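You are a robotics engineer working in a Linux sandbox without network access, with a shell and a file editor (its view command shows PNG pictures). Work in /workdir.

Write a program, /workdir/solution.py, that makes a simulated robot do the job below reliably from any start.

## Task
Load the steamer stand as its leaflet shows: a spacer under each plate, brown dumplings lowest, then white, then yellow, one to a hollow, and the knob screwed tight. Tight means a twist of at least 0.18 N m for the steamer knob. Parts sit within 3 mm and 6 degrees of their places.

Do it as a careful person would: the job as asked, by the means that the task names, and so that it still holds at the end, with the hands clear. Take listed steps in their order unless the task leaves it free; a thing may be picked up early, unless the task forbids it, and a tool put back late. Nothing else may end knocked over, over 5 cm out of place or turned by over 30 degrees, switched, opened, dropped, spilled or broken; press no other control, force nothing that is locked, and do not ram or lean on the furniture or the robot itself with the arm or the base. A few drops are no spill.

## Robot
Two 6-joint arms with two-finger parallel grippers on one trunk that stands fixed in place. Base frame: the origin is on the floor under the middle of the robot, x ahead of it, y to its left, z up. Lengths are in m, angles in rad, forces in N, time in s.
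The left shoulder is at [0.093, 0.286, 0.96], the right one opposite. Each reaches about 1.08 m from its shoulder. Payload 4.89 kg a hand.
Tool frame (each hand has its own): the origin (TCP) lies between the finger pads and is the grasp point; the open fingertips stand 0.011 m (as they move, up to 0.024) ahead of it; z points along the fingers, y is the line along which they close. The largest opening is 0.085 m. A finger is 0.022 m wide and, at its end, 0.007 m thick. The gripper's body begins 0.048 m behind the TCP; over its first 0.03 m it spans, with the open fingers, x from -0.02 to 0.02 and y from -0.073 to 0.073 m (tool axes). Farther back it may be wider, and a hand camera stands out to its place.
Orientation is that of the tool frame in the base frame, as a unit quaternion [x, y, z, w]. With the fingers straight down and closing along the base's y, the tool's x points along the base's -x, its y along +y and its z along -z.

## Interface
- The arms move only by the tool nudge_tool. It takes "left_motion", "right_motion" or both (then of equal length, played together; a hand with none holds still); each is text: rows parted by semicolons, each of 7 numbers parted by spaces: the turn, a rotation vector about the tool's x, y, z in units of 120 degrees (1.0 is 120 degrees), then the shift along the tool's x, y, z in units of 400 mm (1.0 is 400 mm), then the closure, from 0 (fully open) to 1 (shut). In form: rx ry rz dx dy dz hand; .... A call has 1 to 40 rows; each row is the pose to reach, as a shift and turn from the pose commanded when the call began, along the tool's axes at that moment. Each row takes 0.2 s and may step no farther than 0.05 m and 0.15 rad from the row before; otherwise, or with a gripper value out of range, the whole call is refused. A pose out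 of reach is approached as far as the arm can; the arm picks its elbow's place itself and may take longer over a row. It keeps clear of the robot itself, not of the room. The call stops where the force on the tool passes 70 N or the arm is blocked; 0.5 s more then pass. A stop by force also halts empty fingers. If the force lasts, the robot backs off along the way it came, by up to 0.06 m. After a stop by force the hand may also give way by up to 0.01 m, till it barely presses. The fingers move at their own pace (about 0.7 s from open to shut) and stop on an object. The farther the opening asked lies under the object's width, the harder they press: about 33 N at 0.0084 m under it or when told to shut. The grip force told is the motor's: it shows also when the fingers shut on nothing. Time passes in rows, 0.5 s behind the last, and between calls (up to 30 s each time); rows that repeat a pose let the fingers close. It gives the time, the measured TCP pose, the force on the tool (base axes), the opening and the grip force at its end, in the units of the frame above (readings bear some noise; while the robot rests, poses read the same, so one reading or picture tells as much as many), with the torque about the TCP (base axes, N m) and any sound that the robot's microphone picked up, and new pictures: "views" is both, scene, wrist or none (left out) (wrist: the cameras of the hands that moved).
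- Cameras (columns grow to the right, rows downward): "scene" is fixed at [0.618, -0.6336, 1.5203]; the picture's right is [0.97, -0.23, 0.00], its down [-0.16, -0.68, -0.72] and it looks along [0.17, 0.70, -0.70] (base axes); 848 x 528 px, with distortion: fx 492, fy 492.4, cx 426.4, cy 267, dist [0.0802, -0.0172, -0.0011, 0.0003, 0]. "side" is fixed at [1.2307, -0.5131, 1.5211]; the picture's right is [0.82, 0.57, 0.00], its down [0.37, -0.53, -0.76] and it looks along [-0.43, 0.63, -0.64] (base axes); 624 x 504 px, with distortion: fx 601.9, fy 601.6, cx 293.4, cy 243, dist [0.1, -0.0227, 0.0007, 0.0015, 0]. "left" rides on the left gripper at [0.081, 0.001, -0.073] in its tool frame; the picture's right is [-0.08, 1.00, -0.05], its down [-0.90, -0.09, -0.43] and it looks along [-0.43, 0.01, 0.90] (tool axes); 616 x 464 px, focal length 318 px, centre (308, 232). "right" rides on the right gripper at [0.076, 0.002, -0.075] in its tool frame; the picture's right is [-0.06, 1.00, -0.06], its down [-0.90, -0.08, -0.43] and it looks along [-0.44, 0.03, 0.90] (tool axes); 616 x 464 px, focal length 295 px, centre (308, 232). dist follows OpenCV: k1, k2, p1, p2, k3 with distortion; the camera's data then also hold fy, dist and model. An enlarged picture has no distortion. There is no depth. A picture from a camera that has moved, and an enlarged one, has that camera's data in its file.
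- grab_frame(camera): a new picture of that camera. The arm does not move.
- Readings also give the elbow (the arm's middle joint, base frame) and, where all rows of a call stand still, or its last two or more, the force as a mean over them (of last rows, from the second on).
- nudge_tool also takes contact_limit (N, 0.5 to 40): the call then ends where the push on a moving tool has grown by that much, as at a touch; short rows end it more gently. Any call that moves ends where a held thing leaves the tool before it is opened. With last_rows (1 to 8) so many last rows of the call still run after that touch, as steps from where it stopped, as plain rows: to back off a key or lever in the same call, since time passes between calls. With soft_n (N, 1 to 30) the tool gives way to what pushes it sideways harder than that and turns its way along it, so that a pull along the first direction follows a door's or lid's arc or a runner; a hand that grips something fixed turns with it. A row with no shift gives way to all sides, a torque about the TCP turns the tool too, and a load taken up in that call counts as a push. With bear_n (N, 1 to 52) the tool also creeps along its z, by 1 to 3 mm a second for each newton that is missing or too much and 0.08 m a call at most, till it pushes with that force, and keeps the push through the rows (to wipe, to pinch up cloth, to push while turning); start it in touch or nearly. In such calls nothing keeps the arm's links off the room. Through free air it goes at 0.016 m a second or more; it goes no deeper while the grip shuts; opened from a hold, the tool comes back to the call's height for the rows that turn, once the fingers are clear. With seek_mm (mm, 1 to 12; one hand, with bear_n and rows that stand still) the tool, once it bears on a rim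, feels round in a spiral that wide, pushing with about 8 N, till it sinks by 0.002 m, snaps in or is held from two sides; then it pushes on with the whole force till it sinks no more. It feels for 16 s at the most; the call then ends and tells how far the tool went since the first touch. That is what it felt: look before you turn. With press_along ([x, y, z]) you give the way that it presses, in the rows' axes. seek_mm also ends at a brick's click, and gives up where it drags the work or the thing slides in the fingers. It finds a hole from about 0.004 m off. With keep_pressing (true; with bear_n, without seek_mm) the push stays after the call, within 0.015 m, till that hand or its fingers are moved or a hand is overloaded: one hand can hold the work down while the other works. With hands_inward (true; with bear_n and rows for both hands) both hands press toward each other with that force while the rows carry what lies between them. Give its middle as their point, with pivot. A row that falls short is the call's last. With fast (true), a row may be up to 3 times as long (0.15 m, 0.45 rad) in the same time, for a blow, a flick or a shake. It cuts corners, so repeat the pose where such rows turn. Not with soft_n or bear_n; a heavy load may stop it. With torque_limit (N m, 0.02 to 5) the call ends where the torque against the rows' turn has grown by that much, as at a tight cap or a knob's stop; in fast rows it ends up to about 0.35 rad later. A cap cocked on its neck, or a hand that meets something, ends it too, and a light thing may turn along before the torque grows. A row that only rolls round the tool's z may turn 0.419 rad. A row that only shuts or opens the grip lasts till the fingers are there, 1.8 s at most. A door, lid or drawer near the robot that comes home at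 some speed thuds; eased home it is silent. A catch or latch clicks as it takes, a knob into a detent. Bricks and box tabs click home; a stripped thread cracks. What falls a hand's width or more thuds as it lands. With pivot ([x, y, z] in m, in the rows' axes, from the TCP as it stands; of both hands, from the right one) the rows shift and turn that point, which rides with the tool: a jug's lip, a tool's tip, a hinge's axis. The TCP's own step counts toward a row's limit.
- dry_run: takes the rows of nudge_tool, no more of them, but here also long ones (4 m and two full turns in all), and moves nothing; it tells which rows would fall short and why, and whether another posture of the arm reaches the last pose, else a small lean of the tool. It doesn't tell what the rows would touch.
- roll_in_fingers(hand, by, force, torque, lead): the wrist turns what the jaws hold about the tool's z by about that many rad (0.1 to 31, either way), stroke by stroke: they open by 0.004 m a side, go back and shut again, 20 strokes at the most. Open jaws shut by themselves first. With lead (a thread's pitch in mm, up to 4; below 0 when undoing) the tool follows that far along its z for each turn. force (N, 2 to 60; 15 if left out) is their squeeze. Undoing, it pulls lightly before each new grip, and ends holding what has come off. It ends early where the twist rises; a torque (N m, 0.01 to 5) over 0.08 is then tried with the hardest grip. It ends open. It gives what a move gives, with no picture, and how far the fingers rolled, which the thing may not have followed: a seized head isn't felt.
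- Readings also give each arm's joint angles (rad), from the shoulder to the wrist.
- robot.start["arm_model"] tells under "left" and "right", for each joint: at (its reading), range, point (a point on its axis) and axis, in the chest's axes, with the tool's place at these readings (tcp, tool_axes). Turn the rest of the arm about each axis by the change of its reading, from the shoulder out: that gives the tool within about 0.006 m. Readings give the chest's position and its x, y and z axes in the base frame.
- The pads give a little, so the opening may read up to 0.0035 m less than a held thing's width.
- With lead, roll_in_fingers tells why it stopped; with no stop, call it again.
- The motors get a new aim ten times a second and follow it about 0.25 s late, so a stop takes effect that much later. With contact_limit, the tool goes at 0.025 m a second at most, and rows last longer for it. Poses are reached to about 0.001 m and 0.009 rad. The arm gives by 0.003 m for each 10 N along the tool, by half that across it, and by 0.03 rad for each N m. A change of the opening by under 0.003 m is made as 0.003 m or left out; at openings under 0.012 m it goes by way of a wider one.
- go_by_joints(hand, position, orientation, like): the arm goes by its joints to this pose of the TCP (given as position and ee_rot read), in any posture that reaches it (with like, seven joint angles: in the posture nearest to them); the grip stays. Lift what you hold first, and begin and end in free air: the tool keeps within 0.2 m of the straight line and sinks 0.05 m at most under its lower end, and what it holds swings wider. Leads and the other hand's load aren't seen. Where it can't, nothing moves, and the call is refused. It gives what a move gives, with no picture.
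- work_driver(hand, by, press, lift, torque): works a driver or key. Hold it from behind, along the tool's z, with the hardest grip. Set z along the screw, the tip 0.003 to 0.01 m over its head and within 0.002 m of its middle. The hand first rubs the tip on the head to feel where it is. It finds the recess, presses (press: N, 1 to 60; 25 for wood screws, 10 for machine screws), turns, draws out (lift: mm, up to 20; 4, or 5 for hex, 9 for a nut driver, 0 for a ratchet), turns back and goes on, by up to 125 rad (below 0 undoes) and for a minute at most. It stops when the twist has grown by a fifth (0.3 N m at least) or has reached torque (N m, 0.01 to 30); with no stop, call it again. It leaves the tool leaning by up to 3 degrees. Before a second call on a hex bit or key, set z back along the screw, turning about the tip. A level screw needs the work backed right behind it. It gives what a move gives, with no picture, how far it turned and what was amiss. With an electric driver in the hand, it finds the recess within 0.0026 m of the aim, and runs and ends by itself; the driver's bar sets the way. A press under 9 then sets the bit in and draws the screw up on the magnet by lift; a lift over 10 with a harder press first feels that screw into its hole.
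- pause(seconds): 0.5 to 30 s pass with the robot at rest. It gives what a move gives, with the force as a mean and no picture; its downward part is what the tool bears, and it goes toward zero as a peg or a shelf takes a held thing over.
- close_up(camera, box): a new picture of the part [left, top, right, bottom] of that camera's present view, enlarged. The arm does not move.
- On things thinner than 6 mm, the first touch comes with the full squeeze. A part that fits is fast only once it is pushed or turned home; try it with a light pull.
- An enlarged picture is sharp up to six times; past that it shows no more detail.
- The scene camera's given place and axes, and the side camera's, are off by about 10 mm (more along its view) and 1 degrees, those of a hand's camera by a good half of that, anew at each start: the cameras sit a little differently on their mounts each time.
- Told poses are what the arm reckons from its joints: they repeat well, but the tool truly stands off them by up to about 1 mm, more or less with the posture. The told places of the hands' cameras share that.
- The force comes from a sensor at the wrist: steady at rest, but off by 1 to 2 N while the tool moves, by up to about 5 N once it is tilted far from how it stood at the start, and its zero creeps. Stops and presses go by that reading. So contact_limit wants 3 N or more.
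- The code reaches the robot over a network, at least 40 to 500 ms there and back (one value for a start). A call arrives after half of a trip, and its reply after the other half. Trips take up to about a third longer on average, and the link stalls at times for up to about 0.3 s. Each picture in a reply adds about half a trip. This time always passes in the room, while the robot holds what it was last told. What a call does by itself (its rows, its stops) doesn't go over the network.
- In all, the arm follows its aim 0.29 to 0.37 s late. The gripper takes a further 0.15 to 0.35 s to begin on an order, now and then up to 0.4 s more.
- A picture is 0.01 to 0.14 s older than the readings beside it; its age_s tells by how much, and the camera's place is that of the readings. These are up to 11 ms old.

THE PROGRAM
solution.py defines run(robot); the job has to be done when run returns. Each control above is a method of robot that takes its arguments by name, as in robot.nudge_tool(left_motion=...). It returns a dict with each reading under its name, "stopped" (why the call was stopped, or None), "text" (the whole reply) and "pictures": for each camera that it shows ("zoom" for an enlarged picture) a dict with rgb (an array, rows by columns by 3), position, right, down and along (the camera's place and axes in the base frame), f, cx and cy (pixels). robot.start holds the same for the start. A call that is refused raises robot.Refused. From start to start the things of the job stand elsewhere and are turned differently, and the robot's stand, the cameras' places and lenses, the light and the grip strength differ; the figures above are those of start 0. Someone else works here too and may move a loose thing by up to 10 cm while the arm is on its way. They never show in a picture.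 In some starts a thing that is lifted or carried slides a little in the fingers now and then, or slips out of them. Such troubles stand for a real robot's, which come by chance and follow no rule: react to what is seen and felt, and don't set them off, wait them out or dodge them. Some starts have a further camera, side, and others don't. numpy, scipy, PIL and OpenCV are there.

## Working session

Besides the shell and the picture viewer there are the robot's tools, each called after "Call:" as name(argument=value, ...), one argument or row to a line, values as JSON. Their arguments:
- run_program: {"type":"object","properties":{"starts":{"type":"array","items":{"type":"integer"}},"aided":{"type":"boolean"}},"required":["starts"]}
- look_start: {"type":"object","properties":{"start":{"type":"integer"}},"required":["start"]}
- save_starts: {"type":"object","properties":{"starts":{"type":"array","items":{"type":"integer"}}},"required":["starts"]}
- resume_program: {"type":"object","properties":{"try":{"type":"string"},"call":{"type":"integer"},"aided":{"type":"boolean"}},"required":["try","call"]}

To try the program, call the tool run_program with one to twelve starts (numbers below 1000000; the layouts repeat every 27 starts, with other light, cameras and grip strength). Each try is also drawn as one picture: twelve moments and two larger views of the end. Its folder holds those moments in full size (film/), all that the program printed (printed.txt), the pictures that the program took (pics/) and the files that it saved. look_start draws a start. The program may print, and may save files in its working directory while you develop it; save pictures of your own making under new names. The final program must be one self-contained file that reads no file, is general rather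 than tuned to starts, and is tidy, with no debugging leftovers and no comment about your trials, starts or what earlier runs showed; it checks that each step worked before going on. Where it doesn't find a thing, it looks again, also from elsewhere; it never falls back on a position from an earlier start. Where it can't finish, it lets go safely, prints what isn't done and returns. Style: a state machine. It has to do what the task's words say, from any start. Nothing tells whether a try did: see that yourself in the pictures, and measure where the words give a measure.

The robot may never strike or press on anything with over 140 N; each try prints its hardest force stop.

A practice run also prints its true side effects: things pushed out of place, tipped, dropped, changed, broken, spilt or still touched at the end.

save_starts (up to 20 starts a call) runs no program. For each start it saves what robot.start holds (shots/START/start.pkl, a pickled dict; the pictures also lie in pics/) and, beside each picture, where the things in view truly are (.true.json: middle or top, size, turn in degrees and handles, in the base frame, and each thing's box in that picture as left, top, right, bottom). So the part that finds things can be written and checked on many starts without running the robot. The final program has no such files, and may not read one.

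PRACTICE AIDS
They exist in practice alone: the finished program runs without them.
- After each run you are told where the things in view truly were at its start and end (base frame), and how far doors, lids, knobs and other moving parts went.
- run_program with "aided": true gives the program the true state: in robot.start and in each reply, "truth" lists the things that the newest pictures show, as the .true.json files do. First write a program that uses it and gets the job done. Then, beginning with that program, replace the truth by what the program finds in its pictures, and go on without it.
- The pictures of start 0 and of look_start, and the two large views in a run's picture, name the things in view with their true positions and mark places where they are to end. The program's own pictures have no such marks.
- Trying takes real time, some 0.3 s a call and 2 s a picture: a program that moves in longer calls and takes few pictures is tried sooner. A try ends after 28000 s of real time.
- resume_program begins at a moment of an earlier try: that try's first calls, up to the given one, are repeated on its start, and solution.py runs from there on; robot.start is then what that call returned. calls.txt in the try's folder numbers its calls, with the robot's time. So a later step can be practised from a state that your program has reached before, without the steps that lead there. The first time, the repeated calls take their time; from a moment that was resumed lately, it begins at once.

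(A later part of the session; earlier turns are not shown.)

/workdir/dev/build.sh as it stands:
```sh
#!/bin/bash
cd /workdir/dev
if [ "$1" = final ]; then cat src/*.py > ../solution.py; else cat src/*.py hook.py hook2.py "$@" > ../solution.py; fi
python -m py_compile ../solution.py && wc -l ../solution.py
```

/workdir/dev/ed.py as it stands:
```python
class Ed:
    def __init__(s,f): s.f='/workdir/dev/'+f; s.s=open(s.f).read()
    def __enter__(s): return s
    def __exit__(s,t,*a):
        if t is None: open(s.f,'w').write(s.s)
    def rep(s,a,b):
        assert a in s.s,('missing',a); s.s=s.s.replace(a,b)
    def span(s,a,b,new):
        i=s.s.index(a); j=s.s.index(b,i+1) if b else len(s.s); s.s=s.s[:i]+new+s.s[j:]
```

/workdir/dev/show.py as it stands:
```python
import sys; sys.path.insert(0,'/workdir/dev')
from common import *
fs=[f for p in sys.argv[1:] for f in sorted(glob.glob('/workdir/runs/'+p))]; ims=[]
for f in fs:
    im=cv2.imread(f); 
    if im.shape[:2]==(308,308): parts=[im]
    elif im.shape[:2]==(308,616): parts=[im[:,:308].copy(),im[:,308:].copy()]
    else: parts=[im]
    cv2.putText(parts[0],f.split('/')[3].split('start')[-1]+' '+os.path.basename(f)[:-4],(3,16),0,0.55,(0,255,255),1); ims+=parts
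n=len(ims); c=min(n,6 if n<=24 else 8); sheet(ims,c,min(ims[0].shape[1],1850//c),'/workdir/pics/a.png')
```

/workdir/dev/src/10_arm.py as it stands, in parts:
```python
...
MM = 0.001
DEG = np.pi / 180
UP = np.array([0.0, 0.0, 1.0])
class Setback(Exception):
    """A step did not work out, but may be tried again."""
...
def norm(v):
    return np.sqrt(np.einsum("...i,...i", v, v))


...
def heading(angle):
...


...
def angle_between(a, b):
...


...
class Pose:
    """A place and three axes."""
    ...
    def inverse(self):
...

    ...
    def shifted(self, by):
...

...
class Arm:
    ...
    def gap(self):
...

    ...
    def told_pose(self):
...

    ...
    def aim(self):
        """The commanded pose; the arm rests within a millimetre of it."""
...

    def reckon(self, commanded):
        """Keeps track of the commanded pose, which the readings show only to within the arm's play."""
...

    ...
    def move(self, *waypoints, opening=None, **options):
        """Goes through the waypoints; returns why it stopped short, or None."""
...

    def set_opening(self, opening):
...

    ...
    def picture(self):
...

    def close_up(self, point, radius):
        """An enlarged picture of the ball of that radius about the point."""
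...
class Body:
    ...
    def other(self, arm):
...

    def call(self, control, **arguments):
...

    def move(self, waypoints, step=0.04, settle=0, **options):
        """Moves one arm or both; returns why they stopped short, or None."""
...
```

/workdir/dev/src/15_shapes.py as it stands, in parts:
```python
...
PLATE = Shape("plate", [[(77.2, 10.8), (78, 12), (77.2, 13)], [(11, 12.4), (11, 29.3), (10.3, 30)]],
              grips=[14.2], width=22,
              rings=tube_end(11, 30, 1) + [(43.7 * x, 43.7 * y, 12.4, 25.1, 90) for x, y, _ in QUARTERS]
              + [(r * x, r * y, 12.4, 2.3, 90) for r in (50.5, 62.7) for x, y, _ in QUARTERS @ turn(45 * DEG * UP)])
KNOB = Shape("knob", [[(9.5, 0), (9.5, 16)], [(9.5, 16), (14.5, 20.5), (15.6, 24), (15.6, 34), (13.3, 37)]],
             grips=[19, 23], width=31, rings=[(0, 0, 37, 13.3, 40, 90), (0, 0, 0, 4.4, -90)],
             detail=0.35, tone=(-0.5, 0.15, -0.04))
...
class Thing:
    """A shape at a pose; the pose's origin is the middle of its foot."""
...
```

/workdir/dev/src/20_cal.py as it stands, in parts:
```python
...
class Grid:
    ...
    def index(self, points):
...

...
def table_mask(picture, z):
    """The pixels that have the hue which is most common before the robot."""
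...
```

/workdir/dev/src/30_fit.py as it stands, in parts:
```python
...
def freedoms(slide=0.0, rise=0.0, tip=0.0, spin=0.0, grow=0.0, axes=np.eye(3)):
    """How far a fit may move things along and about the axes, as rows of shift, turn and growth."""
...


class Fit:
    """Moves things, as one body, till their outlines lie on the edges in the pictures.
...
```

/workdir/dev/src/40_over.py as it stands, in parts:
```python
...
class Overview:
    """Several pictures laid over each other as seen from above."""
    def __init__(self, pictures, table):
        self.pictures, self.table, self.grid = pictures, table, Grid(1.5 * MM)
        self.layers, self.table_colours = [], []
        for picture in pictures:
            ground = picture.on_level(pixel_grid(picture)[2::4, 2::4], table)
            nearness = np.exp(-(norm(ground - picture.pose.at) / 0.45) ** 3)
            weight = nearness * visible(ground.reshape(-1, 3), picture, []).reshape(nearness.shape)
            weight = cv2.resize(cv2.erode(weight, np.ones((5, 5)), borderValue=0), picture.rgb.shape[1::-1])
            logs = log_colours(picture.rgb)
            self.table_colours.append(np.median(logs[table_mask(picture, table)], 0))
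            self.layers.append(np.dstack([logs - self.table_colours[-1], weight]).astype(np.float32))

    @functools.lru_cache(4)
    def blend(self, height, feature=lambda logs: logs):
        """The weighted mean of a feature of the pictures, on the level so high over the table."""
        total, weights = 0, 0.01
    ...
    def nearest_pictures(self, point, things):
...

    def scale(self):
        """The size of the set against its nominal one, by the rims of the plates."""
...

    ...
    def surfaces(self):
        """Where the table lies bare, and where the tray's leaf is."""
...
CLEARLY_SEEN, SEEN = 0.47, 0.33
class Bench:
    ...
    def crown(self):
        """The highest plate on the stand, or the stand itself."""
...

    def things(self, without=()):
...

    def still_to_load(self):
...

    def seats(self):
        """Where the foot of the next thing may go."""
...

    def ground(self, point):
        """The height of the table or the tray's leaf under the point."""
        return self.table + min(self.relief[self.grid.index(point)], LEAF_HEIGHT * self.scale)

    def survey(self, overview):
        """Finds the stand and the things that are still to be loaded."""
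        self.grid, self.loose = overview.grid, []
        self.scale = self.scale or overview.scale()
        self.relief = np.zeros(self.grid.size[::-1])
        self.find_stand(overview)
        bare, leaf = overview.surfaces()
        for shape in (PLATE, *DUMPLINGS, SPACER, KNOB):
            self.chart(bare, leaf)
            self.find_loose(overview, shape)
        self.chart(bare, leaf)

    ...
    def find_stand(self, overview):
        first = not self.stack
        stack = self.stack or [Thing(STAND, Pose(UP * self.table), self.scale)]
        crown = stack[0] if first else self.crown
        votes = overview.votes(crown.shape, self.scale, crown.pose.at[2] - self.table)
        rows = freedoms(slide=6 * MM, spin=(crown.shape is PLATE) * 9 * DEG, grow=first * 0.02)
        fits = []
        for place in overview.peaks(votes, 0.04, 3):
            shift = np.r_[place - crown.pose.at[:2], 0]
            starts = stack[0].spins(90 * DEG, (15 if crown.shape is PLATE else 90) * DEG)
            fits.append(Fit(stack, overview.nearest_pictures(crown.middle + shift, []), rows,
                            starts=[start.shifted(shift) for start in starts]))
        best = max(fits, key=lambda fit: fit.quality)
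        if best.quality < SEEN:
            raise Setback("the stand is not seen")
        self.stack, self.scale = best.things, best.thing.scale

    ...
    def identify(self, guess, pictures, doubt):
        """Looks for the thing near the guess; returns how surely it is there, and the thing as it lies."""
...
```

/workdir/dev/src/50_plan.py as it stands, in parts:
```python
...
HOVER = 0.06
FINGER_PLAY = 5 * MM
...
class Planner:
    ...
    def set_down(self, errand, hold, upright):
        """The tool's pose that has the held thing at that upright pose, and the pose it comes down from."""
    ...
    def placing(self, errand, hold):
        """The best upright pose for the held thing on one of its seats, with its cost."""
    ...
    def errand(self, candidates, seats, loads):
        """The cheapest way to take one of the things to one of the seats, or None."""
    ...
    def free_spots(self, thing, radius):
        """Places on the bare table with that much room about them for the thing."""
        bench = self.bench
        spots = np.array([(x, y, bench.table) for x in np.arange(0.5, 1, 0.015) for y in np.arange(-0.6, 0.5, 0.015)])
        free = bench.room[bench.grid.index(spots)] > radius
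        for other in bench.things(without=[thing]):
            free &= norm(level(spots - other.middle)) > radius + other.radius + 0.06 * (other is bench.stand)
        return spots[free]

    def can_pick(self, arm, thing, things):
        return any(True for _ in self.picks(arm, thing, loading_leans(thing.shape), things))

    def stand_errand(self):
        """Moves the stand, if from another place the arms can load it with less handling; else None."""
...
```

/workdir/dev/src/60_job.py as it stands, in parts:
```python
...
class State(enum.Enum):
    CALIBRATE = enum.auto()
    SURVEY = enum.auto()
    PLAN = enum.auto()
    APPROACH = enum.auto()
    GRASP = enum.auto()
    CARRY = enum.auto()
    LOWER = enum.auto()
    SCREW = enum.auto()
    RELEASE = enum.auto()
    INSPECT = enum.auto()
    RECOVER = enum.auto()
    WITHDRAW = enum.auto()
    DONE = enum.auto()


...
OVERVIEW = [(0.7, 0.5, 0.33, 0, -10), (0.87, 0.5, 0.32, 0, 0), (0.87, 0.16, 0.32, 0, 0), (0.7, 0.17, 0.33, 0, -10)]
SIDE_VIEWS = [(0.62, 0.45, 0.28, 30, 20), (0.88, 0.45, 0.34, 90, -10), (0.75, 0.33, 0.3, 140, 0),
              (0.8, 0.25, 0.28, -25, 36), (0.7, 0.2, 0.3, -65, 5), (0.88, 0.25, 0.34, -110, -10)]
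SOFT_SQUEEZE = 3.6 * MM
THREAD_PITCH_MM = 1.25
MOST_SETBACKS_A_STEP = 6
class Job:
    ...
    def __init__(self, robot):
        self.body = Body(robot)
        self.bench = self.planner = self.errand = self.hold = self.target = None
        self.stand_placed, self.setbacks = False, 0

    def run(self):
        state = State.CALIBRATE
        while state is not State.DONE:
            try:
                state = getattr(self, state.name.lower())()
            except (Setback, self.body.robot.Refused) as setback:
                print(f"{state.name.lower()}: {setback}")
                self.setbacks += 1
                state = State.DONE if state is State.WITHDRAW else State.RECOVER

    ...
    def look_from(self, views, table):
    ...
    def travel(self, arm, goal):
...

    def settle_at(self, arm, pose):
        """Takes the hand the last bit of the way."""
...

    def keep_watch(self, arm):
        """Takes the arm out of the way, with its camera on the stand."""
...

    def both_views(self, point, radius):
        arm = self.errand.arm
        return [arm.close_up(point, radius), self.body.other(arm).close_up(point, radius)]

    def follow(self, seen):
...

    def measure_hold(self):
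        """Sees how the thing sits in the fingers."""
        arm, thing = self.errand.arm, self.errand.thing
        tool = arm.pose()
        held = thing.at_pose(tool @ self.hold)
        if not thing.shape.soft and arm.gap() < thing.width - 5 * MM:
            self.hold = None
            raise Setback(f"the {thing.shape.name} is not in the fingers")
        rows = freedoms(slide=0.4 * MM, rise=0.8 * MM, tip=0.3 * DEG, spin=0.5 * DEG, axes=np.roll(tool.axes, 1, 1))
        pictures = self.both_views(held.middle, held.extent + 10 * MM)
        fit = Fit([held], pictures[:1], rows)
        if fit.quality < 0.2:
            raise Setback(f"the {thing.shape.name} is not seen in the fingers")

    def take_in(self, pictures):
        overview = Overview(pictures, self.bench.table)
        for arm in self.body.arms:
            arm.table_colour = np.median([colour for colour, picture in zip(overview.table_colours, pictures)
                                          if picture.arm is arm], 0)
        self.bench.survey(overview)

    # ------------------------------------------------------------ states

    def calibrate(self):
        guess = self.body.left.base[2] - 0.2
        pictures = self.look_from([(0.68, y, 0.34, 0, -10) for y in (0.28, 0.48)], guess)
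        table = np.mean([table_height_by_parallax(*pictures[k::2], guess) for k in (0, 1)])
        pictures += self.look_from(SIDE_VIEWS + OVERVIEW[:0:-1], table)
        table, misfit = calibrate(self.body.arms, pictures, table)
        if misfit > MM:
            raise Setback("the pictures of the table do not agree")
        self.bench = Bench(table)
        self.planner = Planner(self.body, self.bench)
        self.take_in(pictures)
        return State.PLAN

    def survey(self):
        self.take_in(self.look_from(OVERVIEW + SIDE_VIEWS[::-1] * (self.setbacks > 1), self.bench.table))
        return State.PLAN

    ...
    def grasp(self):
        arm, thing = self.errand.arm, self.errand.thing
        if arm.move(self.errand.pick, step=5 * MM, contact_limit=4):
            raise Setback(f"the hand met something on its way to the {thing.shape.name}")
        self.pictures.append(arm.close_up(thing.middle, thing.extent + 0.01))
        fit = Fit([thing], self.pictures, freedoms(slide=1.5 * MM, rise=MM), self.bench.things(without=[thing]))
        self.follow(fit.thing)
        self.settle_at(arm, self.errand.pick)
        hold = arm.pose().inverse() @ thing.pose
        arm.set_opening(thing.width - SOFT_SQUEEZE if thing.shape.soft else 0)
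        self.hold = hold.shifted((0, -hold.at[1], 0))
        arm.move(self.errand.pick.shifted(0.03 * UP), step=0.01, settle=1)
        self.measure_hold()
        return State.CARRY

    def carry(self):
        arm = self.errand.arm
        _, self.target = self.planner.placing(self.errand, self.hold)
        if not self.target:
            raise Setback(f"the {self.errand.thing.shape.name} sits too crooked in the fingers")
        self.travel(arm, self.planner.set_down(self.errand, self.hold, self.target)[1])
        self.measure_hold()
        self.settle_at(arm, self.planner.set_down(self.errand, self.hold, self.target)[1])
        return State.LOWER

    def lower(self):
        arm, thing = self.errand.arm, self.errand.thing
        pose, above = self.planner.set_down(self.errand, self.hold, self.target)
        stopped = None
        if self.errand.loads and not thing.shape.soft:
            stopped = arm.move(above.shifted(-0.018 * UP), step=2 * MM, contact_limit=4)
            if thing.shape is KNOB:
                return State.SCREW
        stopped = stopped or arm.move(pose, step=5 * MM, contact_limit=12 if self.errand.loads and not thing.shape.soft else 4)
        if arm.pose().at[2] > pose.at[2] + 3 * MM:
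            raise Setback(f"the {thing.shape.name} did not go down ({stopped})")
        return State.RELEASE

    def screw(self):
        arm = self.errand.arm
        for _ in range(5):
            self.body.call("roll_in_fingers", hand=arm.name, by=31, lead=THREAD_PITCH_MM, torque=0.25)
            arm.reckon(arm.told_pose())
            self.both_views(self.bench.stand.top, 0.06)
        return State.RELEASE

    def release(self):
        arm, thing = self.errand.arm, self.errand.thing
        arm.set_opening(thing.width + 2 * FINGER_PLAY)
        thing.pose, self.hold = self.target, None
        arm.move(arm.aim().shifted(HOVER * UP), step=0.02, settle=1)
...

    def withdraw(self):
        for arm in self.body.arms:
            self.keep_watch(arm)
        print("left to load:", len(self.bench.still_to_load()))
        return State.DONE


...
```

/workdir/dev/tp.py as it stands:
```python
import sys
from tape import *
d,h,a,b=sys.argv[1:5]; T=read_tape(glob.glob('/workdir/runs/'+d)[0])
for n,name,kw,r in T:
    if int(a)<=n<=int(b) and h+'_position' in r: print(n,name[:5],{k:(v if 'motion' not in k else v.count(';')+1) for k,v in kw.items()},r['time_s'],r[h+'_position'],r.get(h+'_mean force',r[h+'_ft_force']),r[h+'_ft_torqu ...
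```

```bash
cd /workdir/runs; for s in 15 7; do echo == $s; grep -n -E "^   (left|right) |#[0-9]+ nudge|!!" 011_start$s/log.txt | cut -c1-200; done; grep -n -B6 -A6 "left the tool" 011_start7/log.txt | cut -c1-200; grep -n -B4 -A3 "left the tool" 011_start15/log.txt | cut -c1-200
```

```text
== 15
25:   left stand [0.934 0.034 0.842] att [-20.  28.   0.] aside [ 0.8   -0.03   0.748] cpu 3.0
41:   right spacer [ 0.644 -0.183  0.76 ] att [10. 38.  0.] load cpu 2.9
58:   left plate [0.718 0.354 0.763] att [ 7. 38.  0.] load cpu 0.3
75:   right brown dumpling [ 0.852 -0.186  0.763] att [-0.  8.  0.] load cpu 2.3
92:   right brown dumpling [ 0.871 -0.368  0.763] att [-75.   8.   0.] load cpu 2.1
109:   right brown dumpling [ 0.805 -0.306  0.763] att [-105.    8.    0.] load cpu 1.7
126:   right brown dumpling [ 0.778 -0.21   0.763] att [-45.   8.   0.] load cpu 0.7
131:   #156 nudge_tool t=270.2: stopped in row 4 (right hand): the held thing left the tool
144:   right spacer [ 1.091 -0.262  0.76 ] att [-0. 38.  0.] load cpu 0.2
161:   left plate [0.74  0.174 0.763] att [-1. 38.  0.] load cpu 0.2
178:   right white dumpling [ 0.803 -0.353  0.768] att [15.  8.  0.] load cpu 1.7
195:   right white dumpling [ 0.856 -0.25   0.768] att [-0. -0.  0.] load cpu 1.7
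212:   right white dumpling [ 0.785 -0.259  0.768] att [-0. -8.  0.] load cpu 1.0
229:   right white dumpling [ 0.922 -0.14   0.768] att [15. -0.  0.] load cpu 0.4
246:   right spacer [ 0.886 -0.081  0.76 ] att [-70. -28.   0.] aside [ 0.695 -0.165  0.748] cpu 0.6
257:   #291 nudge_tool t=472.1: stopped in row 9 (right hand): the force on the tool changed by as much as was asked
262:   right spacer [ 0.695 -0.165  0.76 ] att [12. 38.  0.] load cpu 0.2
279:   left plate [0.878 0.275 0.763] att [ 2. 38.  0.] load cpu 0.1
287:   #323 nudge_tool t=519.9: heard: thud | stopped in row 6 (left hand): the held thing left the tool
288:  !! Setback('the left arm did not arrive (stopped in row 6 (left hand): the held thing left the tool; the commanded pose is now the measured one)')
== 7
25:   left stand [0.962 0.091 0.831] att [-10.  28.   0.] aside [0.725 0.075 0.739] cpu 1.5
41:   right spacer [ 0.626 -0.186  0.751] att [10. 38.  0.] load cpu 1.9
58:   left plate [0.723 0.454 0.753] att [11. 38.  0.] load cpu 0.3
75:   right brown dumpling [ 0.832 -0.198  0.753] att [-15.   8.   0.] load cpu 3.3
92:   right brown dumpling [ 0.879 -0.236  0.753] att [-0.  8.  0.] load cpu 2.7
109:   right brown dumpling [ 0.741 -0.254  0.753] att [-0. -8.  0.] load cpu 1.9
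126:   right brown dumpling [ 0.754 -0.144  0.753] att [-30.  -8.   0.] load cpu 1.4
131:   #156 nudge_tool t=323.0: stopped in row 1 (right hand): the held thing left the tool
136:  !! Setback('the brown dumpling is not seen in the fingers')
125-PLAN  #149 t=305.3
126-   right brown dumpling [ 0.754 -0.144  0.753] att [-30.  -8.   0.] load cpu 1.4
127-APPROACH  #149 t=305.3
128-  fit58 brown  q=0.85 at [ 0.7547 -0.1449  0.7535] moved [ 0.4 -0.8  0. ] tilt 0.0 truth: d=[ 0.7 -0.9 -0.5] tilt=0
129-GRASP  #152 t=314.6
130-  fit59 brown  q=0.89 at [ 0.7544 -0.1444  0.7546] moved [-0.3  0.5  1.2] tilt 0.0 truth: d=[ 0.4 -0.4  0.6] tilt=0
131:   #156 nudge_tool t=323.0: stopped in row 1 (right hand): the held thing left the tool
132-  fit60 brown  q=0.25 at [ 0.7545 -0.145   0.7852] moved [-0.2 -0.4  0. ] tilt 0.5 truth: d=[ 0.5 -0.  31.2] tilt=0
133-   gap 31.6 squeeze 0.0 force [0.7 0.5 0. ] att [-30.1  -8.1   0.1]
134-CARRY  #159 t=325.1
135-  fit61 brown  q=0.16 at [0.7672 0.077  0.837 ] moved [-0. -0. -0.] tilt 0.2 
136-  !! Setback('the brown dumpling is not seen in the fingers')
137-RECOVER  #162 t=330.5
127-APPROACH  #148 t=257.2
128-  fit58 brown  q=0.87 at [ 0.7788 -0.2102  0.7629] moved [ 0.3 -0.4  0. ] tilt 0.0 truth: d=[-0.2 -0.2 -0.1] tilt=0
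129-GRASP  #151 t=263.2
130-  fit59 brown  q=0.92 at [ 0.7779 -0.2092  0.7647] moved [-0.9  0.9  1.9] tilt 0.0 truth: d=[-1.1  0.8  1.7] tilt=0
131:   #156 nudge_tool t=270.2: stopped in row 4 (right hand): the held thing left the tool
132-  fit60 brown  q=0.38 at [ 0.7781 -0.2094  0.7948] moved [0.1 0.2 0. ] tilt 0.4 truth: d=[-0.9  0.6 31.8] tilt=0
133-   gap 31.8 squeeze 0.1 force [-0.1 -1.4  0.5] att [-44.9   8.1  -0.2]
134-CARRY  #158 t=270.2
--
283-  fit111 plate q=0.66 at [0.8787 0.2748 0.7632] moved [-0.3 -0.1  0.4] tilt 0.0 truth: d=[ 0.7 -0.2  0.2] tilt=0
284-  fit112 plate q=0.61 at [0.8776 0.2747 0.7925] moved [-0.3 -0.1 -0.9] tilt 0.2 truth: d=[-0.4 -0.3  0.5] tilt=0
285-   gap 20.6 squeeze 21.5 force [0.2 2.  1.5] att [ 2. 38. -0.]
286-CARRY  #322 t=518.1
287:   #323 nudge_tool t=519.9: heard: thud | stopped in row 6 (left hand): the held thing left the tool
288:  !! Setback('the left arm did not arrive (stopped in row 6 (left hand): the held thing left the tool; the commanded pose is now the measured one)')
289-RECOVER  #323 t=519.9
290-WITHDRAW  #323 t=519.9
```

```bash
cd /workdir/dev; python tp.py 011_start7 right 98 156 | awk '$NF>0.3 || $1>150' | cut -c1-170; echo; python tp.py 011_start15 right 98 156 | awk '$NF>0.3 || $1>150' | cut -c1-170; python tp.py 011_start15 left 318 323; python show.py '011_start7/f058*' '011_start7/f059*' '011_start7/f060*' '011_start15/f058*' '011_start15/f059*' '011_start15/f060*'
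```

```text
99 nudge {'right_motion': 1} 220.4 [0.8295, -0.1985, 0.7752] [-0.38, -0.08, 0.44] [0.02, -0.08, 0.0] 0.0316 1.4
100 nudge {'right_motion': 4} 222.2 [0.8296, -0.1975, 0.8056] [0.1, 0.2, 0.0] [0.01, -0.01, -0.03] 0.0316 1.0
103 nudge {'right_motion': 19} 228.3 [0.7254, 0.0316, 0.8556] [0.0, -0.7, 0.2] [0.1, 0.0, 0.03] 0.0316 1.6
106 nudge {'right_motion': 2} 230.8 [0.7253, 0.0318, 0.856] [-0.1, -0.5, 0.3] [0.07, -0.02, 0.02] 0.0316 0.8
107 nudge {'contact_limit': 4, 'right_motion': 9} 233.6 [0.7254, 0.0323, 0.8116] [0.2, -0.2, 0.7] [0.02, 0.04, 0.01] 0.0316 1.0
118 nudge {'right_motion': 1} 254.3 [0.8765, -0.2362, 0.7746] [-0.24, -0.75, 0.88] [0.07, -0.05, 0.02] 0.0312 1.9
119 nudge {'right_motion': 5} 256.4 [0.8766, -0.236, 0.8049] [-0.1, -0.1, -0.5] [0.04, -0.03, -0.01] 0.0312 1.2
122 nudge {'right_motion': 20} 262.6 [0.6822, 0.0742, 0.8576] [-0.2, -0.1, 0.5] [0.02, -0.02, 0.02] 0.0312 1.4
125 nudge {'right_motion': 2} 265.0 [0.6822, 0.0742, 0.8577] [0.1, -0.3, 0.7] [0.02, 0.02, 0.03] 0.0312 1.2
126 nudge {'contact_limit': 4, 'right_motion': 10} 268.0 [0.6822, 0.0742, 0.8125] [-0.3, -0.3, 0.8] [0.03, -0.05, 0.02] 0.0312 1.7
137 nudge {'right_motion': 1} 288.2 [0.7429, -0.2546, 0.7753] [1.1, 0.49, 0.01] [-0.06, 0.12, 0.02] 0.0316 1.1
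138 nudge {'right_motion': 4} 290.0 [0.7428, -0.2546, 0.805] [0.4, 0.0, -0.4] [-0.01, 0.06, 0.0] 0.0312 0.8
141 nudge {'right_motion': 21} 296.4 [0.7246, 0.1191, 0.8583] [0.4, 0.8, 0.7] [-0.12, 0.04, 0.02] 0.0312 1.3
144 nudge {'right_motion': 2} 298.9 [0.7246, 0.119, 0.8583] [0.5, 0.9, 0.6] [-0.13, 0.06, 0.02] 0.0312 1.5
145 nudge {'contact_limit': 4, 'right_motion': 10} 301.9 [0.7247, 0.1189, 0.8123] [0.6, 0.3, 0.3] [-0.04, 0.06, 0.0] 0.0312 1.9
151 nudge {'right_motion': 1} 314.6 [0.7562, -0.1453, 0.8342] [0.59, 0.45, 0.53] [-0.08, 0.06, 0.03] 0.0452 0.1
153 nudge {'contact_limit': 4, 'right_motion': 13} 318.8 [0.7562, -0.1462, 0.7732] [0.6, 0.2, 0.4] [-0.05, 0.07, 0.02] 0.0452 0.1
155 nudge {'right_motion': 2} 320.7 [0.7556, -0.1452, 0.7746] [0.2, 0.1, 0.3] [-0.02, 0.01, 0.02] 0.0452 0.1
156 nudge {'right_motion': 1} 323.0 [0.7557, -0.1452, 0.7742] [0.46, 0.03, 0.74] [-0.04, 0.06, 0.01] 0.0316 0.1

100 nudge {'right_motion': 1} 186.5 [0.8497, -0.1873, 0.7852] [-0.29, -1.17, 0.57] [0.15, -0.05, 0.02] 0.0325 1.5
101 nudge {'right_motion': 4} 188.0 [0.8492, -0.1872, 0.8149] [-0.8, -1.2, -0.4] [0.17, -0.12, -0.02] 0.0325 1.1
104 nudge {'right_motion': 17} 192.4 [0.7588, -0.0436, 0.8671] [-0.5, -1.2, 0.4] [0.15, -0.05, 0.01] 0.0325 1.1
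107 nudge {'contact_limit': 4, 'right_motion': 9} 195.3 [0.759, -0.0435, 0.8225] [-0.1, -0.7, 0.1] [0.09, -0.02, 0.01] 0.0325 1.4
118 nudge {'right_motion': 1} 213.6 [0.8699, -0.3656, 0.7845] [-0.11, -1.39, 1.22] [0.2, -0.06, 0.0] 0.0325 1.8
119 nudge {'right_motion': 5} 215.3 [0.8705, -0.3657, 0.8149] [0.1, -0.9, 0.3] [0.14, -0.02, -0.04] 0.0318 1.6
122 nudge {'right_motion': 27} 221.7 [0.8117, -0.0738, 0.8672] [-0.6, -0.6, 0.2] [0.08, -0.09, 0.0] 0.0318 1.4
125 nudge {'right_motion': 2} 223.0 [0.8116, -0.0738, 0.8672] [-0.5, -0.7, 0.2] [0.09, -0.08, 0.0] 0.0318 1.9
126 nudge {'contact_limit': 4, 'right_motion': 9} 225.5 [0.8109, -0.0736, 0.8223] [-0.7, -0.6, 0.1] [0.08, -0.11, 0.0] 0.0318 1.6
137 nudge {'right_motion': 1} 244.3 [0.8059, -0.3044, 0.7859] [-0.25, -1.1, 1.16] [0.19, -0.07, -0.02] 0.0318 2.7
138 nudge {'right_motion': 4} 245.8 [0.8057, -0.3043, 0.8152] [0.0, -0.7, 0.3] [0.09, -0.04, -0.04] 0.0318 1.9
141 nudge {'right_motion': 23} 251.4 [0.7876, 0.0114, 0.8668] [-0.4, -1.4, 1.1] [0.19, -0.09, 0.02] 0.0318 1.3
144 nudge {'contact_limit': 4, 'right_motion': 9} 254.1 [0.7876, 0.0115, 0.8225] [-0.3, -1.4, 1.0] [0.2, -0.04, 0.01] 0.0318 1.2
152 nudge {'contact_limit': 4, 'right_motion': 12} 266.4 [0.778, -0.2096, 0.7834] [0.2, -1.5, 1.1] [0.21, 0.02, -0.01] 0.0455 0.1
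154 nudge {'right_motion': 2} 267.6 [0.7773, -0.2084, 0.7851] [0.2, -1.3, 0.8] [0.19, 0.0, 0.0] 0.0455 0.1
155 nudge {'right_motion': 1} 268.9 [0.7773, -0.2084, 0.7851] [0.03, -1.44, 0.95] [0.22, -0.01, 0.0] 0.0325 1.2
156 nudge {'right_motion': 4} 270.2 [0.7771, -0.2088, 0.8152] [-0.1, -1.4, 0.5] [0.19, -0.03, -0.01] 0.0318 0.1
318 nudge {'left_motion': 2} 515.4 [0.8706, 0.2749, 0.7882] [0.3, 1.7, 2.8] [-0.19, 0.29, -0.11] 0.0315 0.0
319 nudge {'left_motion': 1} 516.6 [0.8707, 0.275, 0.7893] [0.34, 1.81, 2.75] [-0.17, 0.32, -0.15] 0.0206 21.6
320 nudge {'left_motion': 4} 518.1 [0.8698, 0.2746, 0.8183] [0.2, 2.0, 1.5] [-0.22, 0.29, -0.17] 0.0206 21.5
323 nudge {'left_motion': 17} 519.9 [0.8696, 0.2744, 0.9826] [0.3, 1.8, 1.9] [-0.2, 0.23, -0.15] 0.0 17.8
```

View /workdir/pics/a.png

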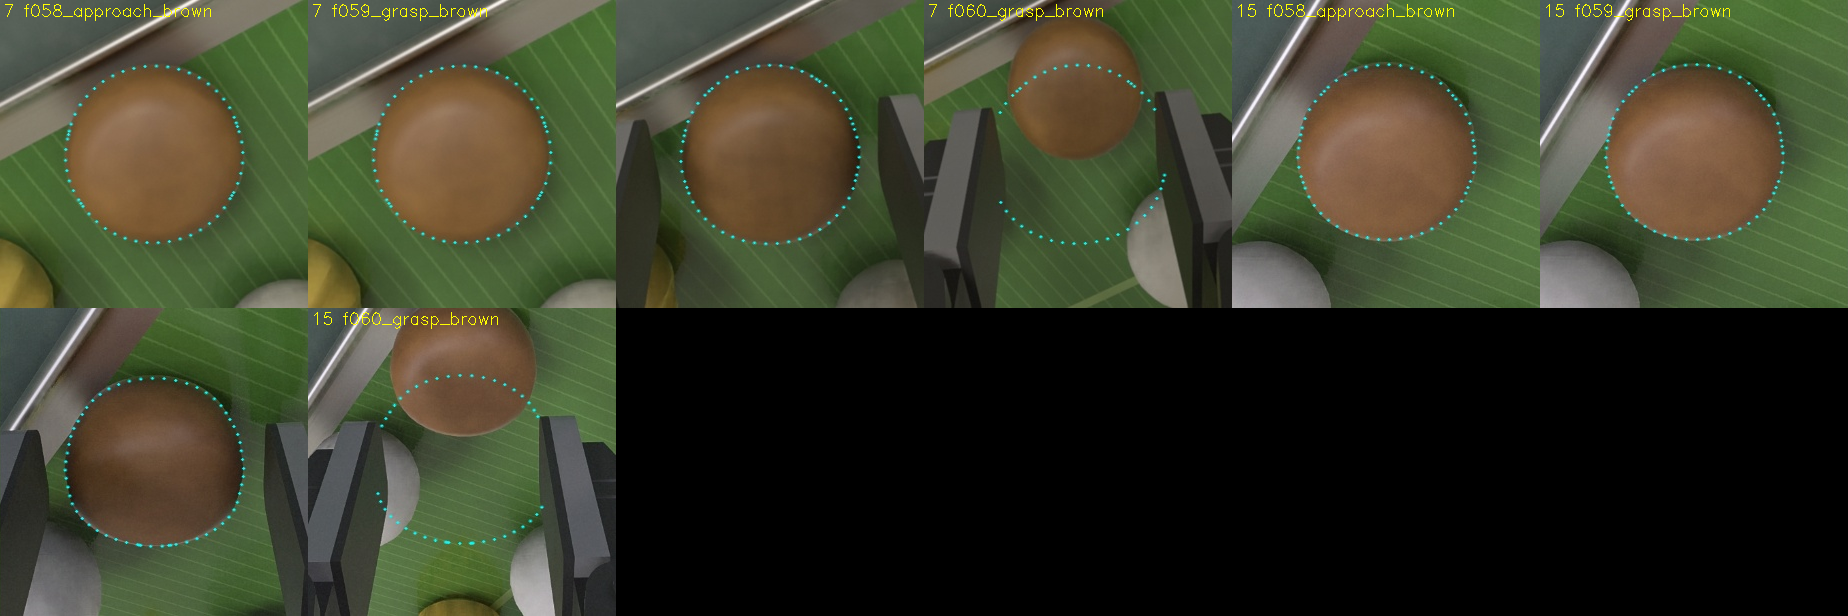

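```bash
cd /workdir/runs; grep -A2 -E "^INSPECT" 011_start15/log.txt | grep fit | cut -c1-140 | sed 's/at \[[^]]*\]//'; grep -A2 -E "^CARRY" 011_start15/log.txt | grep -E "fit|gap" | sed 's/at \[[^]]*\]//; s/force.*//' | paste - - | cut -c1-150; cd ../dev; python show.py '011_start15/f03[5-9]*' '011_start15/f09[3-9]*' '011_start15/f10[6-9]*'
```

```text
  fit27 stand q=0.75  moved [-0.3 -0.2  0. ] tilt 0.0 truth: d=[-0.3 -0.2 -0.3] tilt=0
  fit32 stand+1 q=0.69  moved [-0.2 -0.   0. ] tilt 0.0 truth: d=[-0.5 -0.3 -0.3] tilt=0
  fit33 spacer q=0.61  moved [ 0.4 -0.1 -0.5] tilt 0.7 truth: d=[-0.1 -0.4 -0.4] tilt=0
  fit38 stand+2 q=0.67  moved [ 0.8 -0.1  0. ] tilt 0.0 truth: d=[ 0.4 -0.4 -0.3] tilt=0
  fit39 plate q=0.66  moved [-0.  -0.   0.1] tilt 0.0 truth: d=[0.3 0.6 0.7] tilt=0
  fit44 stand+3 q=0.65  moved [-0.5  0.1  0. ] tilt 0.0 truth: d=[-0.1 -0.3 -0.3] tilt=0
  fit45 brown  q=0.98  moved [-0.  -0.5  0.6] tilt 0.6 truth: d=[-0.6  0.3  1.2] tilt=0
  fit50 stand+4 q=0.66  moved [ 0.  -0.2 -0. ] tilt 0.0 truth: d=[-0.  -0.5 -0.3] tilt=0
  fit51 brown  q=0.89  moved [0.6 0.3 0.9] tilt 2.5 truth: d=[-0.5 -0.6  1.5] tilt=0
  fit56 stand+5 q=0.68  moved [ 0.1 -0.2  0. ] tilt 0.0 truth: d=[ 0.1 -0.7 -0.3] tilt=0
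  fit57 brown  q=0.89  moved [-0.4 -0.1  1.1] tilt 1.2 truth: d=[-0.3  0.7  1.7] tilt=0
  fit62 stand+6 q=0.66  moved [-0.3  0.5 -0. ] tilt 0.0 truth: d=[-0.2 -0.2 -0.3] tilt=0
  fit63 brown  q=0.47  moved [-0.4 -6.8  2.5] tilt 7.3 
  fit68 stand+7 q=0.63  moved [ 0.1  0.  -0. ] tilt 0.0 truth: d=[-0.1 -0.2 -0.3] tilt=0
  fit69 spacer q=0.69  moved [-0.8 -0.1 -0.2] tilt 1.2 truth: d=[-0.9  0.6 -0.1] tilt=0
  fit74 stand+8 q=0.52  moved [ 0.4 -0.8 -0. ] tilt 0.0 truth: d=[ 0.3 -1.1 -0.3] tilt=0
  fit75 plate q=0.67  moved [-0.3  0.1  0.6] tilt 0.1 truth: d=[0.  0.  0.1] tilt=0
  fit80 stand+9 q=0.48  moved [-0.5  0.2 -0. ] tilt 0.0 truth: d=[-0.2 -0.9 -0.3] tilt=0
  fit81 white  q=0.88  moved [-0.3 -0.5  0.1] tilt 1.2 truth: d=[-0.1  0.4  0.3] tilt=0
  fit86 stand+10 q=0.54  moved [-0.  -0.3 -0. ] tilt 0.0 truth: d=[-0.2 -1.2 -0.3] tilt=0
  fit87 white  q=0.94  moved [-0.6  0.3  0.1] tilt 3.6 truth: d=[ 0.  -0.1  0.3] tilt=0
  fit92 stand+11 q=0.49  moved [-0.1  0.6 -0. ] tilt 0.0 truth: d=[-0.3 -0.6 -0.3] tilt=0
  fit93 white  q=0.91  moved [-1.6 -0.1  0.3] tilt 3.3 truth: d=[-0.7  0.6  0.6] tilt=0
  fit98 stand+12 q=0.53  moved [-0.  -0.1 -0. ] tilt 0.0 truth: d=[-0.3 -0.8 -0.3] tilt=0
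  fit99 white  q=0.89  moved [-0.4 -0.4  0.3] tilt 3.9 truth: d=[0.  0.  0.5] tilt=0
  fit108 stand+13 q=0.49  moved [-0.4  0.5 -0. ] tilt 0.0 truth: d=[-0.7 -0.2 -0.3] tilt=0
  fit109 spacer q=0.64  moved [ 0.1 -0.7  0.5] tilt 0.8 truth: d=[-0.7  0.1  0.6] tilt=0
  fit26 stand q=0.74  moved [-0.8  0.3 -0.3] tilt 1.2 truth: d=[ 0.5 -0.3  0.1] tilt=1	   gap 7.7 squeeze 21.5 
  fit31 spacer q=0.77  moved [-0.4 -0.1  0.3] tilt 0.1 truth: d=[-0.8  0.4  0.4] tilt=0	   gap 18.5 squeeze 21.7 
  fit37 plate q=0.58  moved [-0.2 -0.   0.1] tilt 0.5 truth: d=[-0.2 -0.4  0.4] tilt=0	   gap 21.7 squeeze 21.5 
  fit43 brown  q=0.77  moved [-0.6 -0.1 -0.5] tilt 0.2 truth: d=[-1.3 -0.3  1.3] tilt=0	   gap 32.5 squeeze 1.1 
  fit49 brown  q=0.80  moved [ 0.3 -0.4 -0.2] tilt 0.1 truth: d=[-0.6 -0.9  0.9] tilt=0	   gap 31.8 squeeze 1.9 
  fit55 brown  q=0.82  moved [-0.4 -0.3 -0.2] tilt 0.2 truth: d=[-1.5  0.7  1.6] tilt=0	   gap 31.8 squeeze 1.3 
  fit61 brown  q=0.35  moved [-0.3 -0.3 -0. ] tilt 0.2 	   gap 31.8 squeeze 0.1 
  fit67 spacer q=0.73  moved [-0.2  0.2  0.3] tilt 0.3 truth: d=[-1.5  0.4  0.9] tilt=1	   gap 18.5 squeeze 22.4 
  fit73 plate q=0.57  moved [-0.2 -0.   0.1] tilt 0.3 truth: d=[-0.5 -0.1  0.7] tilt=0	   gap 20.6 squeeze 22.2 
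  fit79 white  q=0.60  moved [ 0.2 -0.7 -0.1] tilt 0.1 truth: d=[ 0.   0.2 -0.6] tilt=0	   gap 30.8 squeeze 1.7 
  fit85 white  q=0.59  moved [-0.3 -0.7 -0.1] tilt 0.3 truth: d=[ 0.4 -1.4 -0.5] tilt=0	   gap 30.8 squeeze 1.8 
  fit91 white  q=0.72  moved [-0.8 -0.7 -0.6] tilt 0.2 truth: d=[ 0.8 -1.3 -1. ] tilt=1	   gap 30.4 squeeze 1.5 
  fit97 white  q=0.55  moved [-0.3  0.7 -0.1] tilt 0.3 truth: d=[ 0.3  0.8 -0.3] tilt=1	   gap 30.4 squeeze 2.5 
  fit103 spacer q=0.83  moved [-0.4  0.2 -0.3] tilt 0.3 truth: d=[-0.4  0.5  0.9] tilt=1	   gap 19.6 squeeze 22.1 
  fit107 spacer q=0.78  moved [-0.5 -0.   0.5] tilt 0.1 truth: d=[-0.8  0.1  0.4] tilt=0	   gap 19.2 squeeze 22.3 
```

View /workdir/pics/a.png

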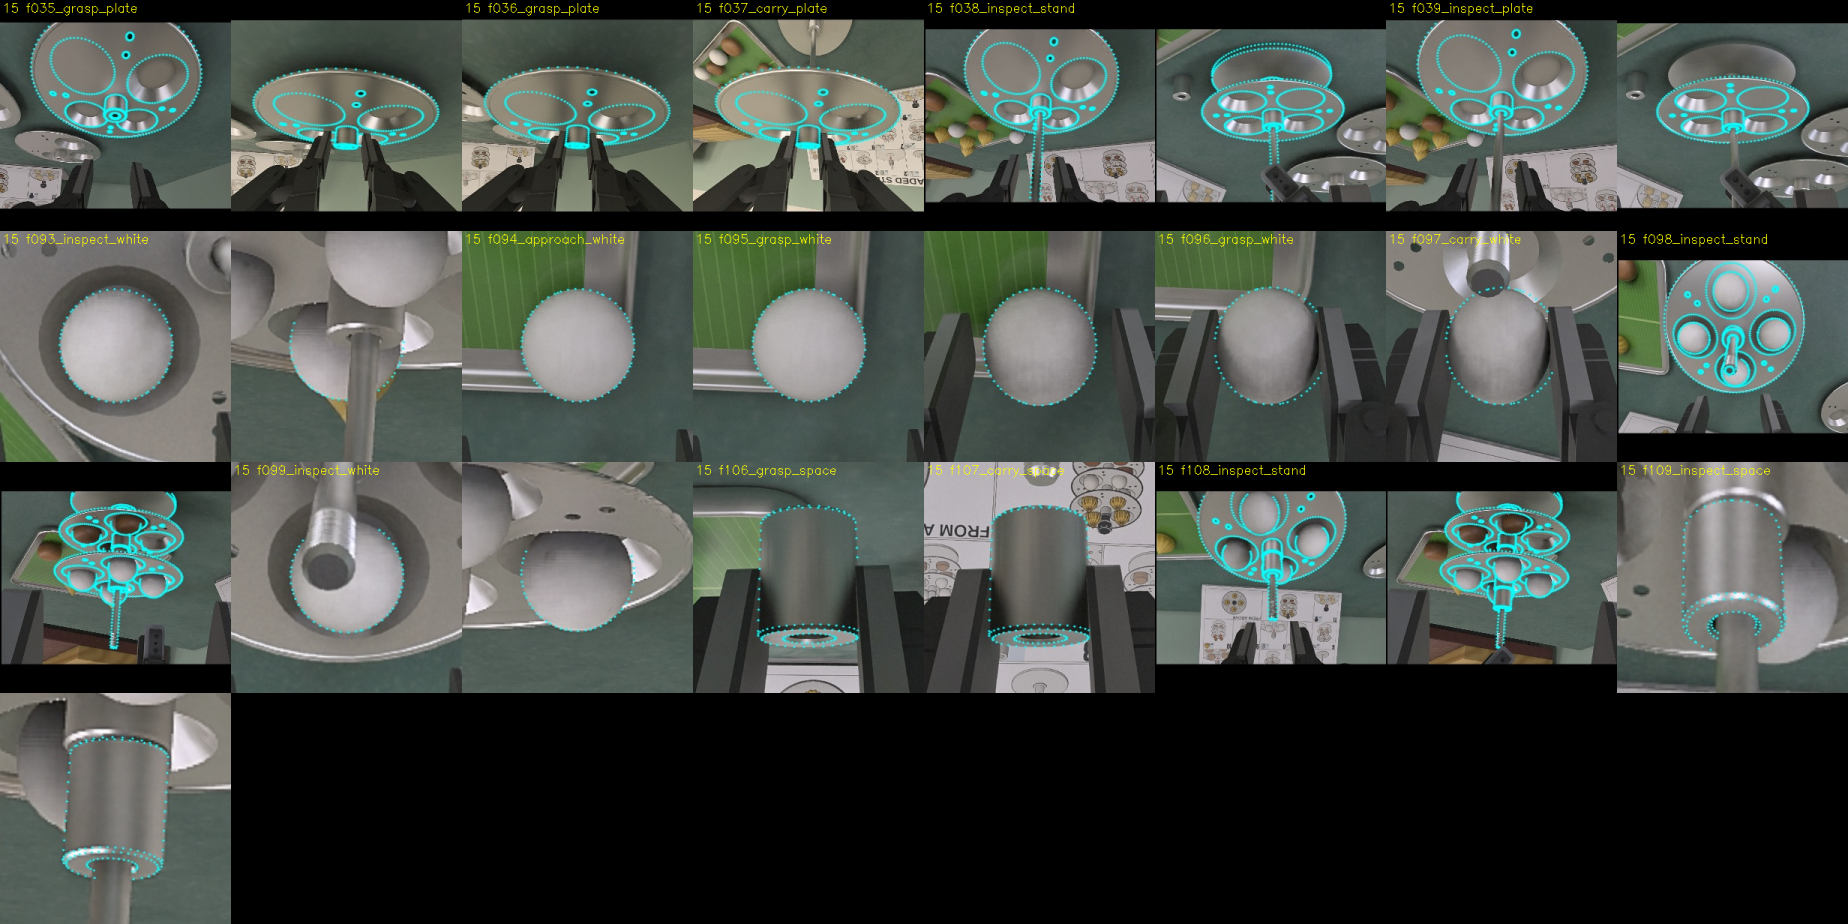

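```bash
cd /workdir/dev && cat > /tmp/e.py <<'EOF'
from ed import *
with Ed('src/40_over.py') as e:
    e.rep('''    def ground(self, point):''','''    def take_stock(self, pictures):
        """Adds to the stack what the pictures show on the next seats."""
        while self.still_to_load():
            guesses = [Thing(self.still_to_load()[0], Pose(seat, self.crown.pose.axes), self.scale) for seat in self.seats()]
            quality, seen = max((self.identify(guess, pictures, 2.5 * MM) for guess in guesses), key=lambda pair: pair[0])
            if quality < (0.62 if seen.shape.soft else CLEARLY_SEEN):
                break
            self.stack.append(seen)

    def follow_stand(self, pictures):
        """Fits the stack anew near where it was; returns whether it is there."""
        fit = Fit(self.stack, pictures, freedoms(slide=6 * MM, spin=(self.crown.shape is PLATE) * 6 * DEG), self.loose)
        if fit.quality > 0.38:
            for thing, seen in zip(self.stack, fit.things):
                thing.pose = seen.pose
        return fit.quality > 0.38

    def ground(self, point):''')
    e.span('''    def survey(self, overview):''','''        bare, leaf = overview.surfaces()''','''    def survey(self, overview):
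        """Finds the things that are still to be loaded."""
        self.grid, self.loose = overview.grid, []
''')
    e.rep('''        first = not self.stack
''','''        first, self.scale = not self.stack, self.scale or overview.scale()
''')
    e.rep('''            self.table_colours.append(np.median(logs[table_mask(picture, table)], 0))
            self.layers.append(np.dstack([logs - self.table_colours[-1], weight]).astype(np.float32))
''','''            self.table_colours.append(np.median(logs[table_mask(picture, table)], 0))
            self.layers.append(np.dstack([logs - self.table_colours[-1], weight]).astype(np.float32))

    def table_colour(self, arm):
        return np.median([colour for colour, p in zip(self.table_colours, self.pictures) if p.arm is arm], 0)
''')
with Ed('src/60_job.py') as e:
    e.rep("SOFT_SQUEEZE = 3.6 * MM\n","SOFT_SQUEEZES = 5.5 * MM, 8.6 * MM\nFEELERS = [np.zeros(3), *1.8 * MM * heading(np.array([0, 3, 1, 4, 2, 5]) * 60 * DEG)]\n")
    e.rep("    LOWER = enum.auto()\n","    THREAD = enum.auto()\n    LOWER = enum.auto()\n")
    e.rep("self.stand_placed, self.setbacks = False, 0","self.stand_placed, self.setbacks, self.pictures = False, 0, []")
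    e.span("    def measure_hold(self):","    # ------------------------------------------------------------ states",'''    def holds(self):
        """Whether the fingers feel the errand's thing."""
        arm = self.errand.arm
        return arm.gap() > 4 * MM and arm.squeeze() > 1.2

    def measure_hold(self):
        """Sees how the thing sits in the fingers."""
        arm, thing = self.errand.arm, self.errand.thing
        if not self.holds():
            raise Setback(f"the {thing.shape.name} is not in the fingers")
        tool = arm.pose()
        thing.pose, pads = tool @ self.hold, np.roll(tool.axes, 1, 1)
        pictures = self.both_views(thing.middle, thing.extent + 12 * MM)
        fit = Fit([thing], pictures, freedoms(0.8 * MM, 0.8 * MM, 0.3 * DEG, 0.5 * DEG, axes=pads), self.bench.things([thing]))
        slid = Fit([thing], pictures, freedoms(7 * MM, 0.8 * MM, 0.3 * DEG, 8 * DEG, axes=pads), self.bench.things([thing]))
        if slid.quality > fit.quality + 0.08:
            fit = slid
        if fit.quality < SEEN:
            raise Setback(f"the {thing.shape.name} is not seen in the fingers")
        if fit is slid or not thing.shape.soft:
            thing.pose, self.hold = fit.thing.pose, tool.inverse() @ fit.thing.pose

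    def check_stand(self):
        """Makes sure of where the stand is."""
        stand = self.bench.stand
        if not self.bench.follow_stand(self.both_views(stand.middle, stand.extent + 0.01)):
            self.bench.find_stand(Overview([arm.picture() for arm in self.body.arms], self.bench.table))

''')
    e.rep('''        self.take_in(pictures)
        return State.PLAN
''','''        overview = Overview(pictures, table)
        for arm in self.body.arms:
            arm.table_colour = overview.table_colour(arm)
        self.bench.find_stand(overview)
        self.bench.survey(overview)
        return State.PLAN
''')
    e.rep('''        self.take_in(self.look_from(OVERVIEW + SIDE_VIEWS[::-1] * (self.setbacks > 1), self.bench.table))
''','''        bench = self.bench
        overview = Overview(self.look_from(OVERVIEW + SIDE_VIEWS[::-1], bench.table), bench.table)
        bench.find_stand(overview)
        del bench.stack[bench.stack.index(bench.crown) + 1:]
        for arm in self.body.arms:
            self.keep_watch(arm)
        bench.loose = []
        bench.take_stock(self.both_views(bench.crown.top, bench.crown.extent + 0.02)
                         + overview.nearest_pictures(bench.crown.top, []))
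        bench.survey(overview)
''')
    e.rep('''        arm = self.errand.arm
        return [arm.close_up(point, radius), self.body.other(arm).close_up(point, radius)]
''','''        return [arm.close_up(point, radius) for arm in self.body.arms]
''')
    e.span("        arm.set_opening(thing.width - SOFT_SQUEEZE","    def withdraw(self):",'''        self.hold = hold.shifted((0, -hold.at[1], 0))
        for squeeze in SOFT_SQUEEZES if thing.shape.soft else [thing.width]:
            arm.move(opening=thing.width - squeeze, settle=1)
            if arm.squeeze() > 1.8:
                break
        arm.move(self.errand.pick.shifted(0.025 * UP), step=0.01, settle=1)
        self.measure_hold()
        return State.CARRY

    def carry(self):
        arm, thing = self.errand.arm, self.errand.thing
        for _ in range(4):
            _, self.target = self.planner.placing(self.errand, self.hold)
            if not self.target:
                break
            self.travel(arm, self.planner.set_down(self.errand, self.hold, self.target)[1])
            self.measure_hold()
            if self.errand.loads:
                self.check_stand()
                self.errand.seats = self.bench.seats()
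                self.target.at = min(self.errand.seats, key=lambda seat: norm(seat - self.target.at))
            above = self.planner.set_down(self.errand, self.hold, self.target)[1]
            if norm(above.at - arm.pose().at) < 4 * MM and angle_between(above.axis, arm.pose().axis) < 3 * DEG:
                self.settle_at(arm, above)
                return State.THREAD if self.errand.loads and not thing.shape.soft else State.LOWER
        raise Setback(f"the {thing.shape.name} cannot be brought over its place")

    def thread(self):
        arm, thing = self.errand.arm, self.errand.thing
        _, above = self.planner.set_down(self.errand, self.hold, self.target)
        for feeler in FEELERS:
            self.settle_at(arm, above.shifted(feeler))
            stopped = arm.move(above.shifted(feeler - 0.018 * UP), step=2 * MM, contact_limit=4)
            if not self.holds():
                raise Setback(f"the {thing.shape.name} left the fingers")
            if thing.shape is KNOB:
                return State.SCREW
            if not stopped:
                return State.LOWER
            arm.move(above.shifted(feeler))
        raise Setback(f"the {thing.shape.name} does not go on the rod")

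    def lower(self):
        arm, thing = self.errand.arm, self.errand.thing
        pose, _ = self.planner.set_down(self.errand, self.hold, self.target)
        stopped = arm.move(pose, step=5 * MM, contact_limit=12 if self.errand.loads and not thing.shape.soft else 4)
        if arm.pose().at[2] > pose.at[2] + 3 * MM:
            raise Setback(f"the {thing.shape.name} did not go down ({stopped})")
        return State.RELEASE

    def screw(self):
        arm = self.errand.arm
        for _ in range(5):
            self.body.call("roll_in_fingers", hand=arm.name, by=31, lead=THREAD_PITCH_MM, torque=0.25)
            arm.reckon(arm.told_pose())
            self.both_views(self.bench.stand.top, 0.06)
        return State.RELEASE

    def release(self):
        arm, thing = self.errand.arm, self.errand.thing
        arm.set_opening(thing.width + 2 * FINGER_PLAY)
        thing.pose, self.hold = self.target, None
        arm.move(arm.aim().shifted(HOVER * UP), step=0.02, settle=1)
        return State.INSPECT

    def inspect(self):
        bench, thing = self.bench, self.errand.thing
        if thing is bench.stand:
            self.check_stand()
        elif self.errand.loads:
            count = len(bench.stack)
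            bench.loose.remove(thing)
            bench.take_stock(self.both_views(thing.middle, thing.extent + 0.02))
            if len(bench.stack) != count + 1:
                raise Setback(f"the {thing.shape.name} is not seen in its place")
            self.setbacks = 0
        return State.PLAN

    def recover(self):
        if self.hold and not self.holds():
            self.hold = None
        if self.setbacks > 2 or self.hold:
            return State.WITHDRAW
        if self.errand:
            self.errand.arm.set_opening(self.errand.thing.width + 2 * FINGER_PLAY)
            self.keep_watch(self.errand.arm)
        return State.SURVEY if self.bench else State.CALIBRATE

''')
EOF
python /tmp/e.py 2>&1 || PYTHONPATH=. python /tmp/e.py; sed -i 's/print(f"{state.name.lower()}: {setback}")/print(f"{state.name.lower()}: {str(setback).split(\x27;\x27)[0]}")/' src/60_job.py; ./build.sh
```

```text
Traceback (most recent call last):
  File "/tmp/e.py", line 1, in <module>
    from ed import *
ModuleNotFoundError: No module named 'ed'
1613 ../solution.py
```

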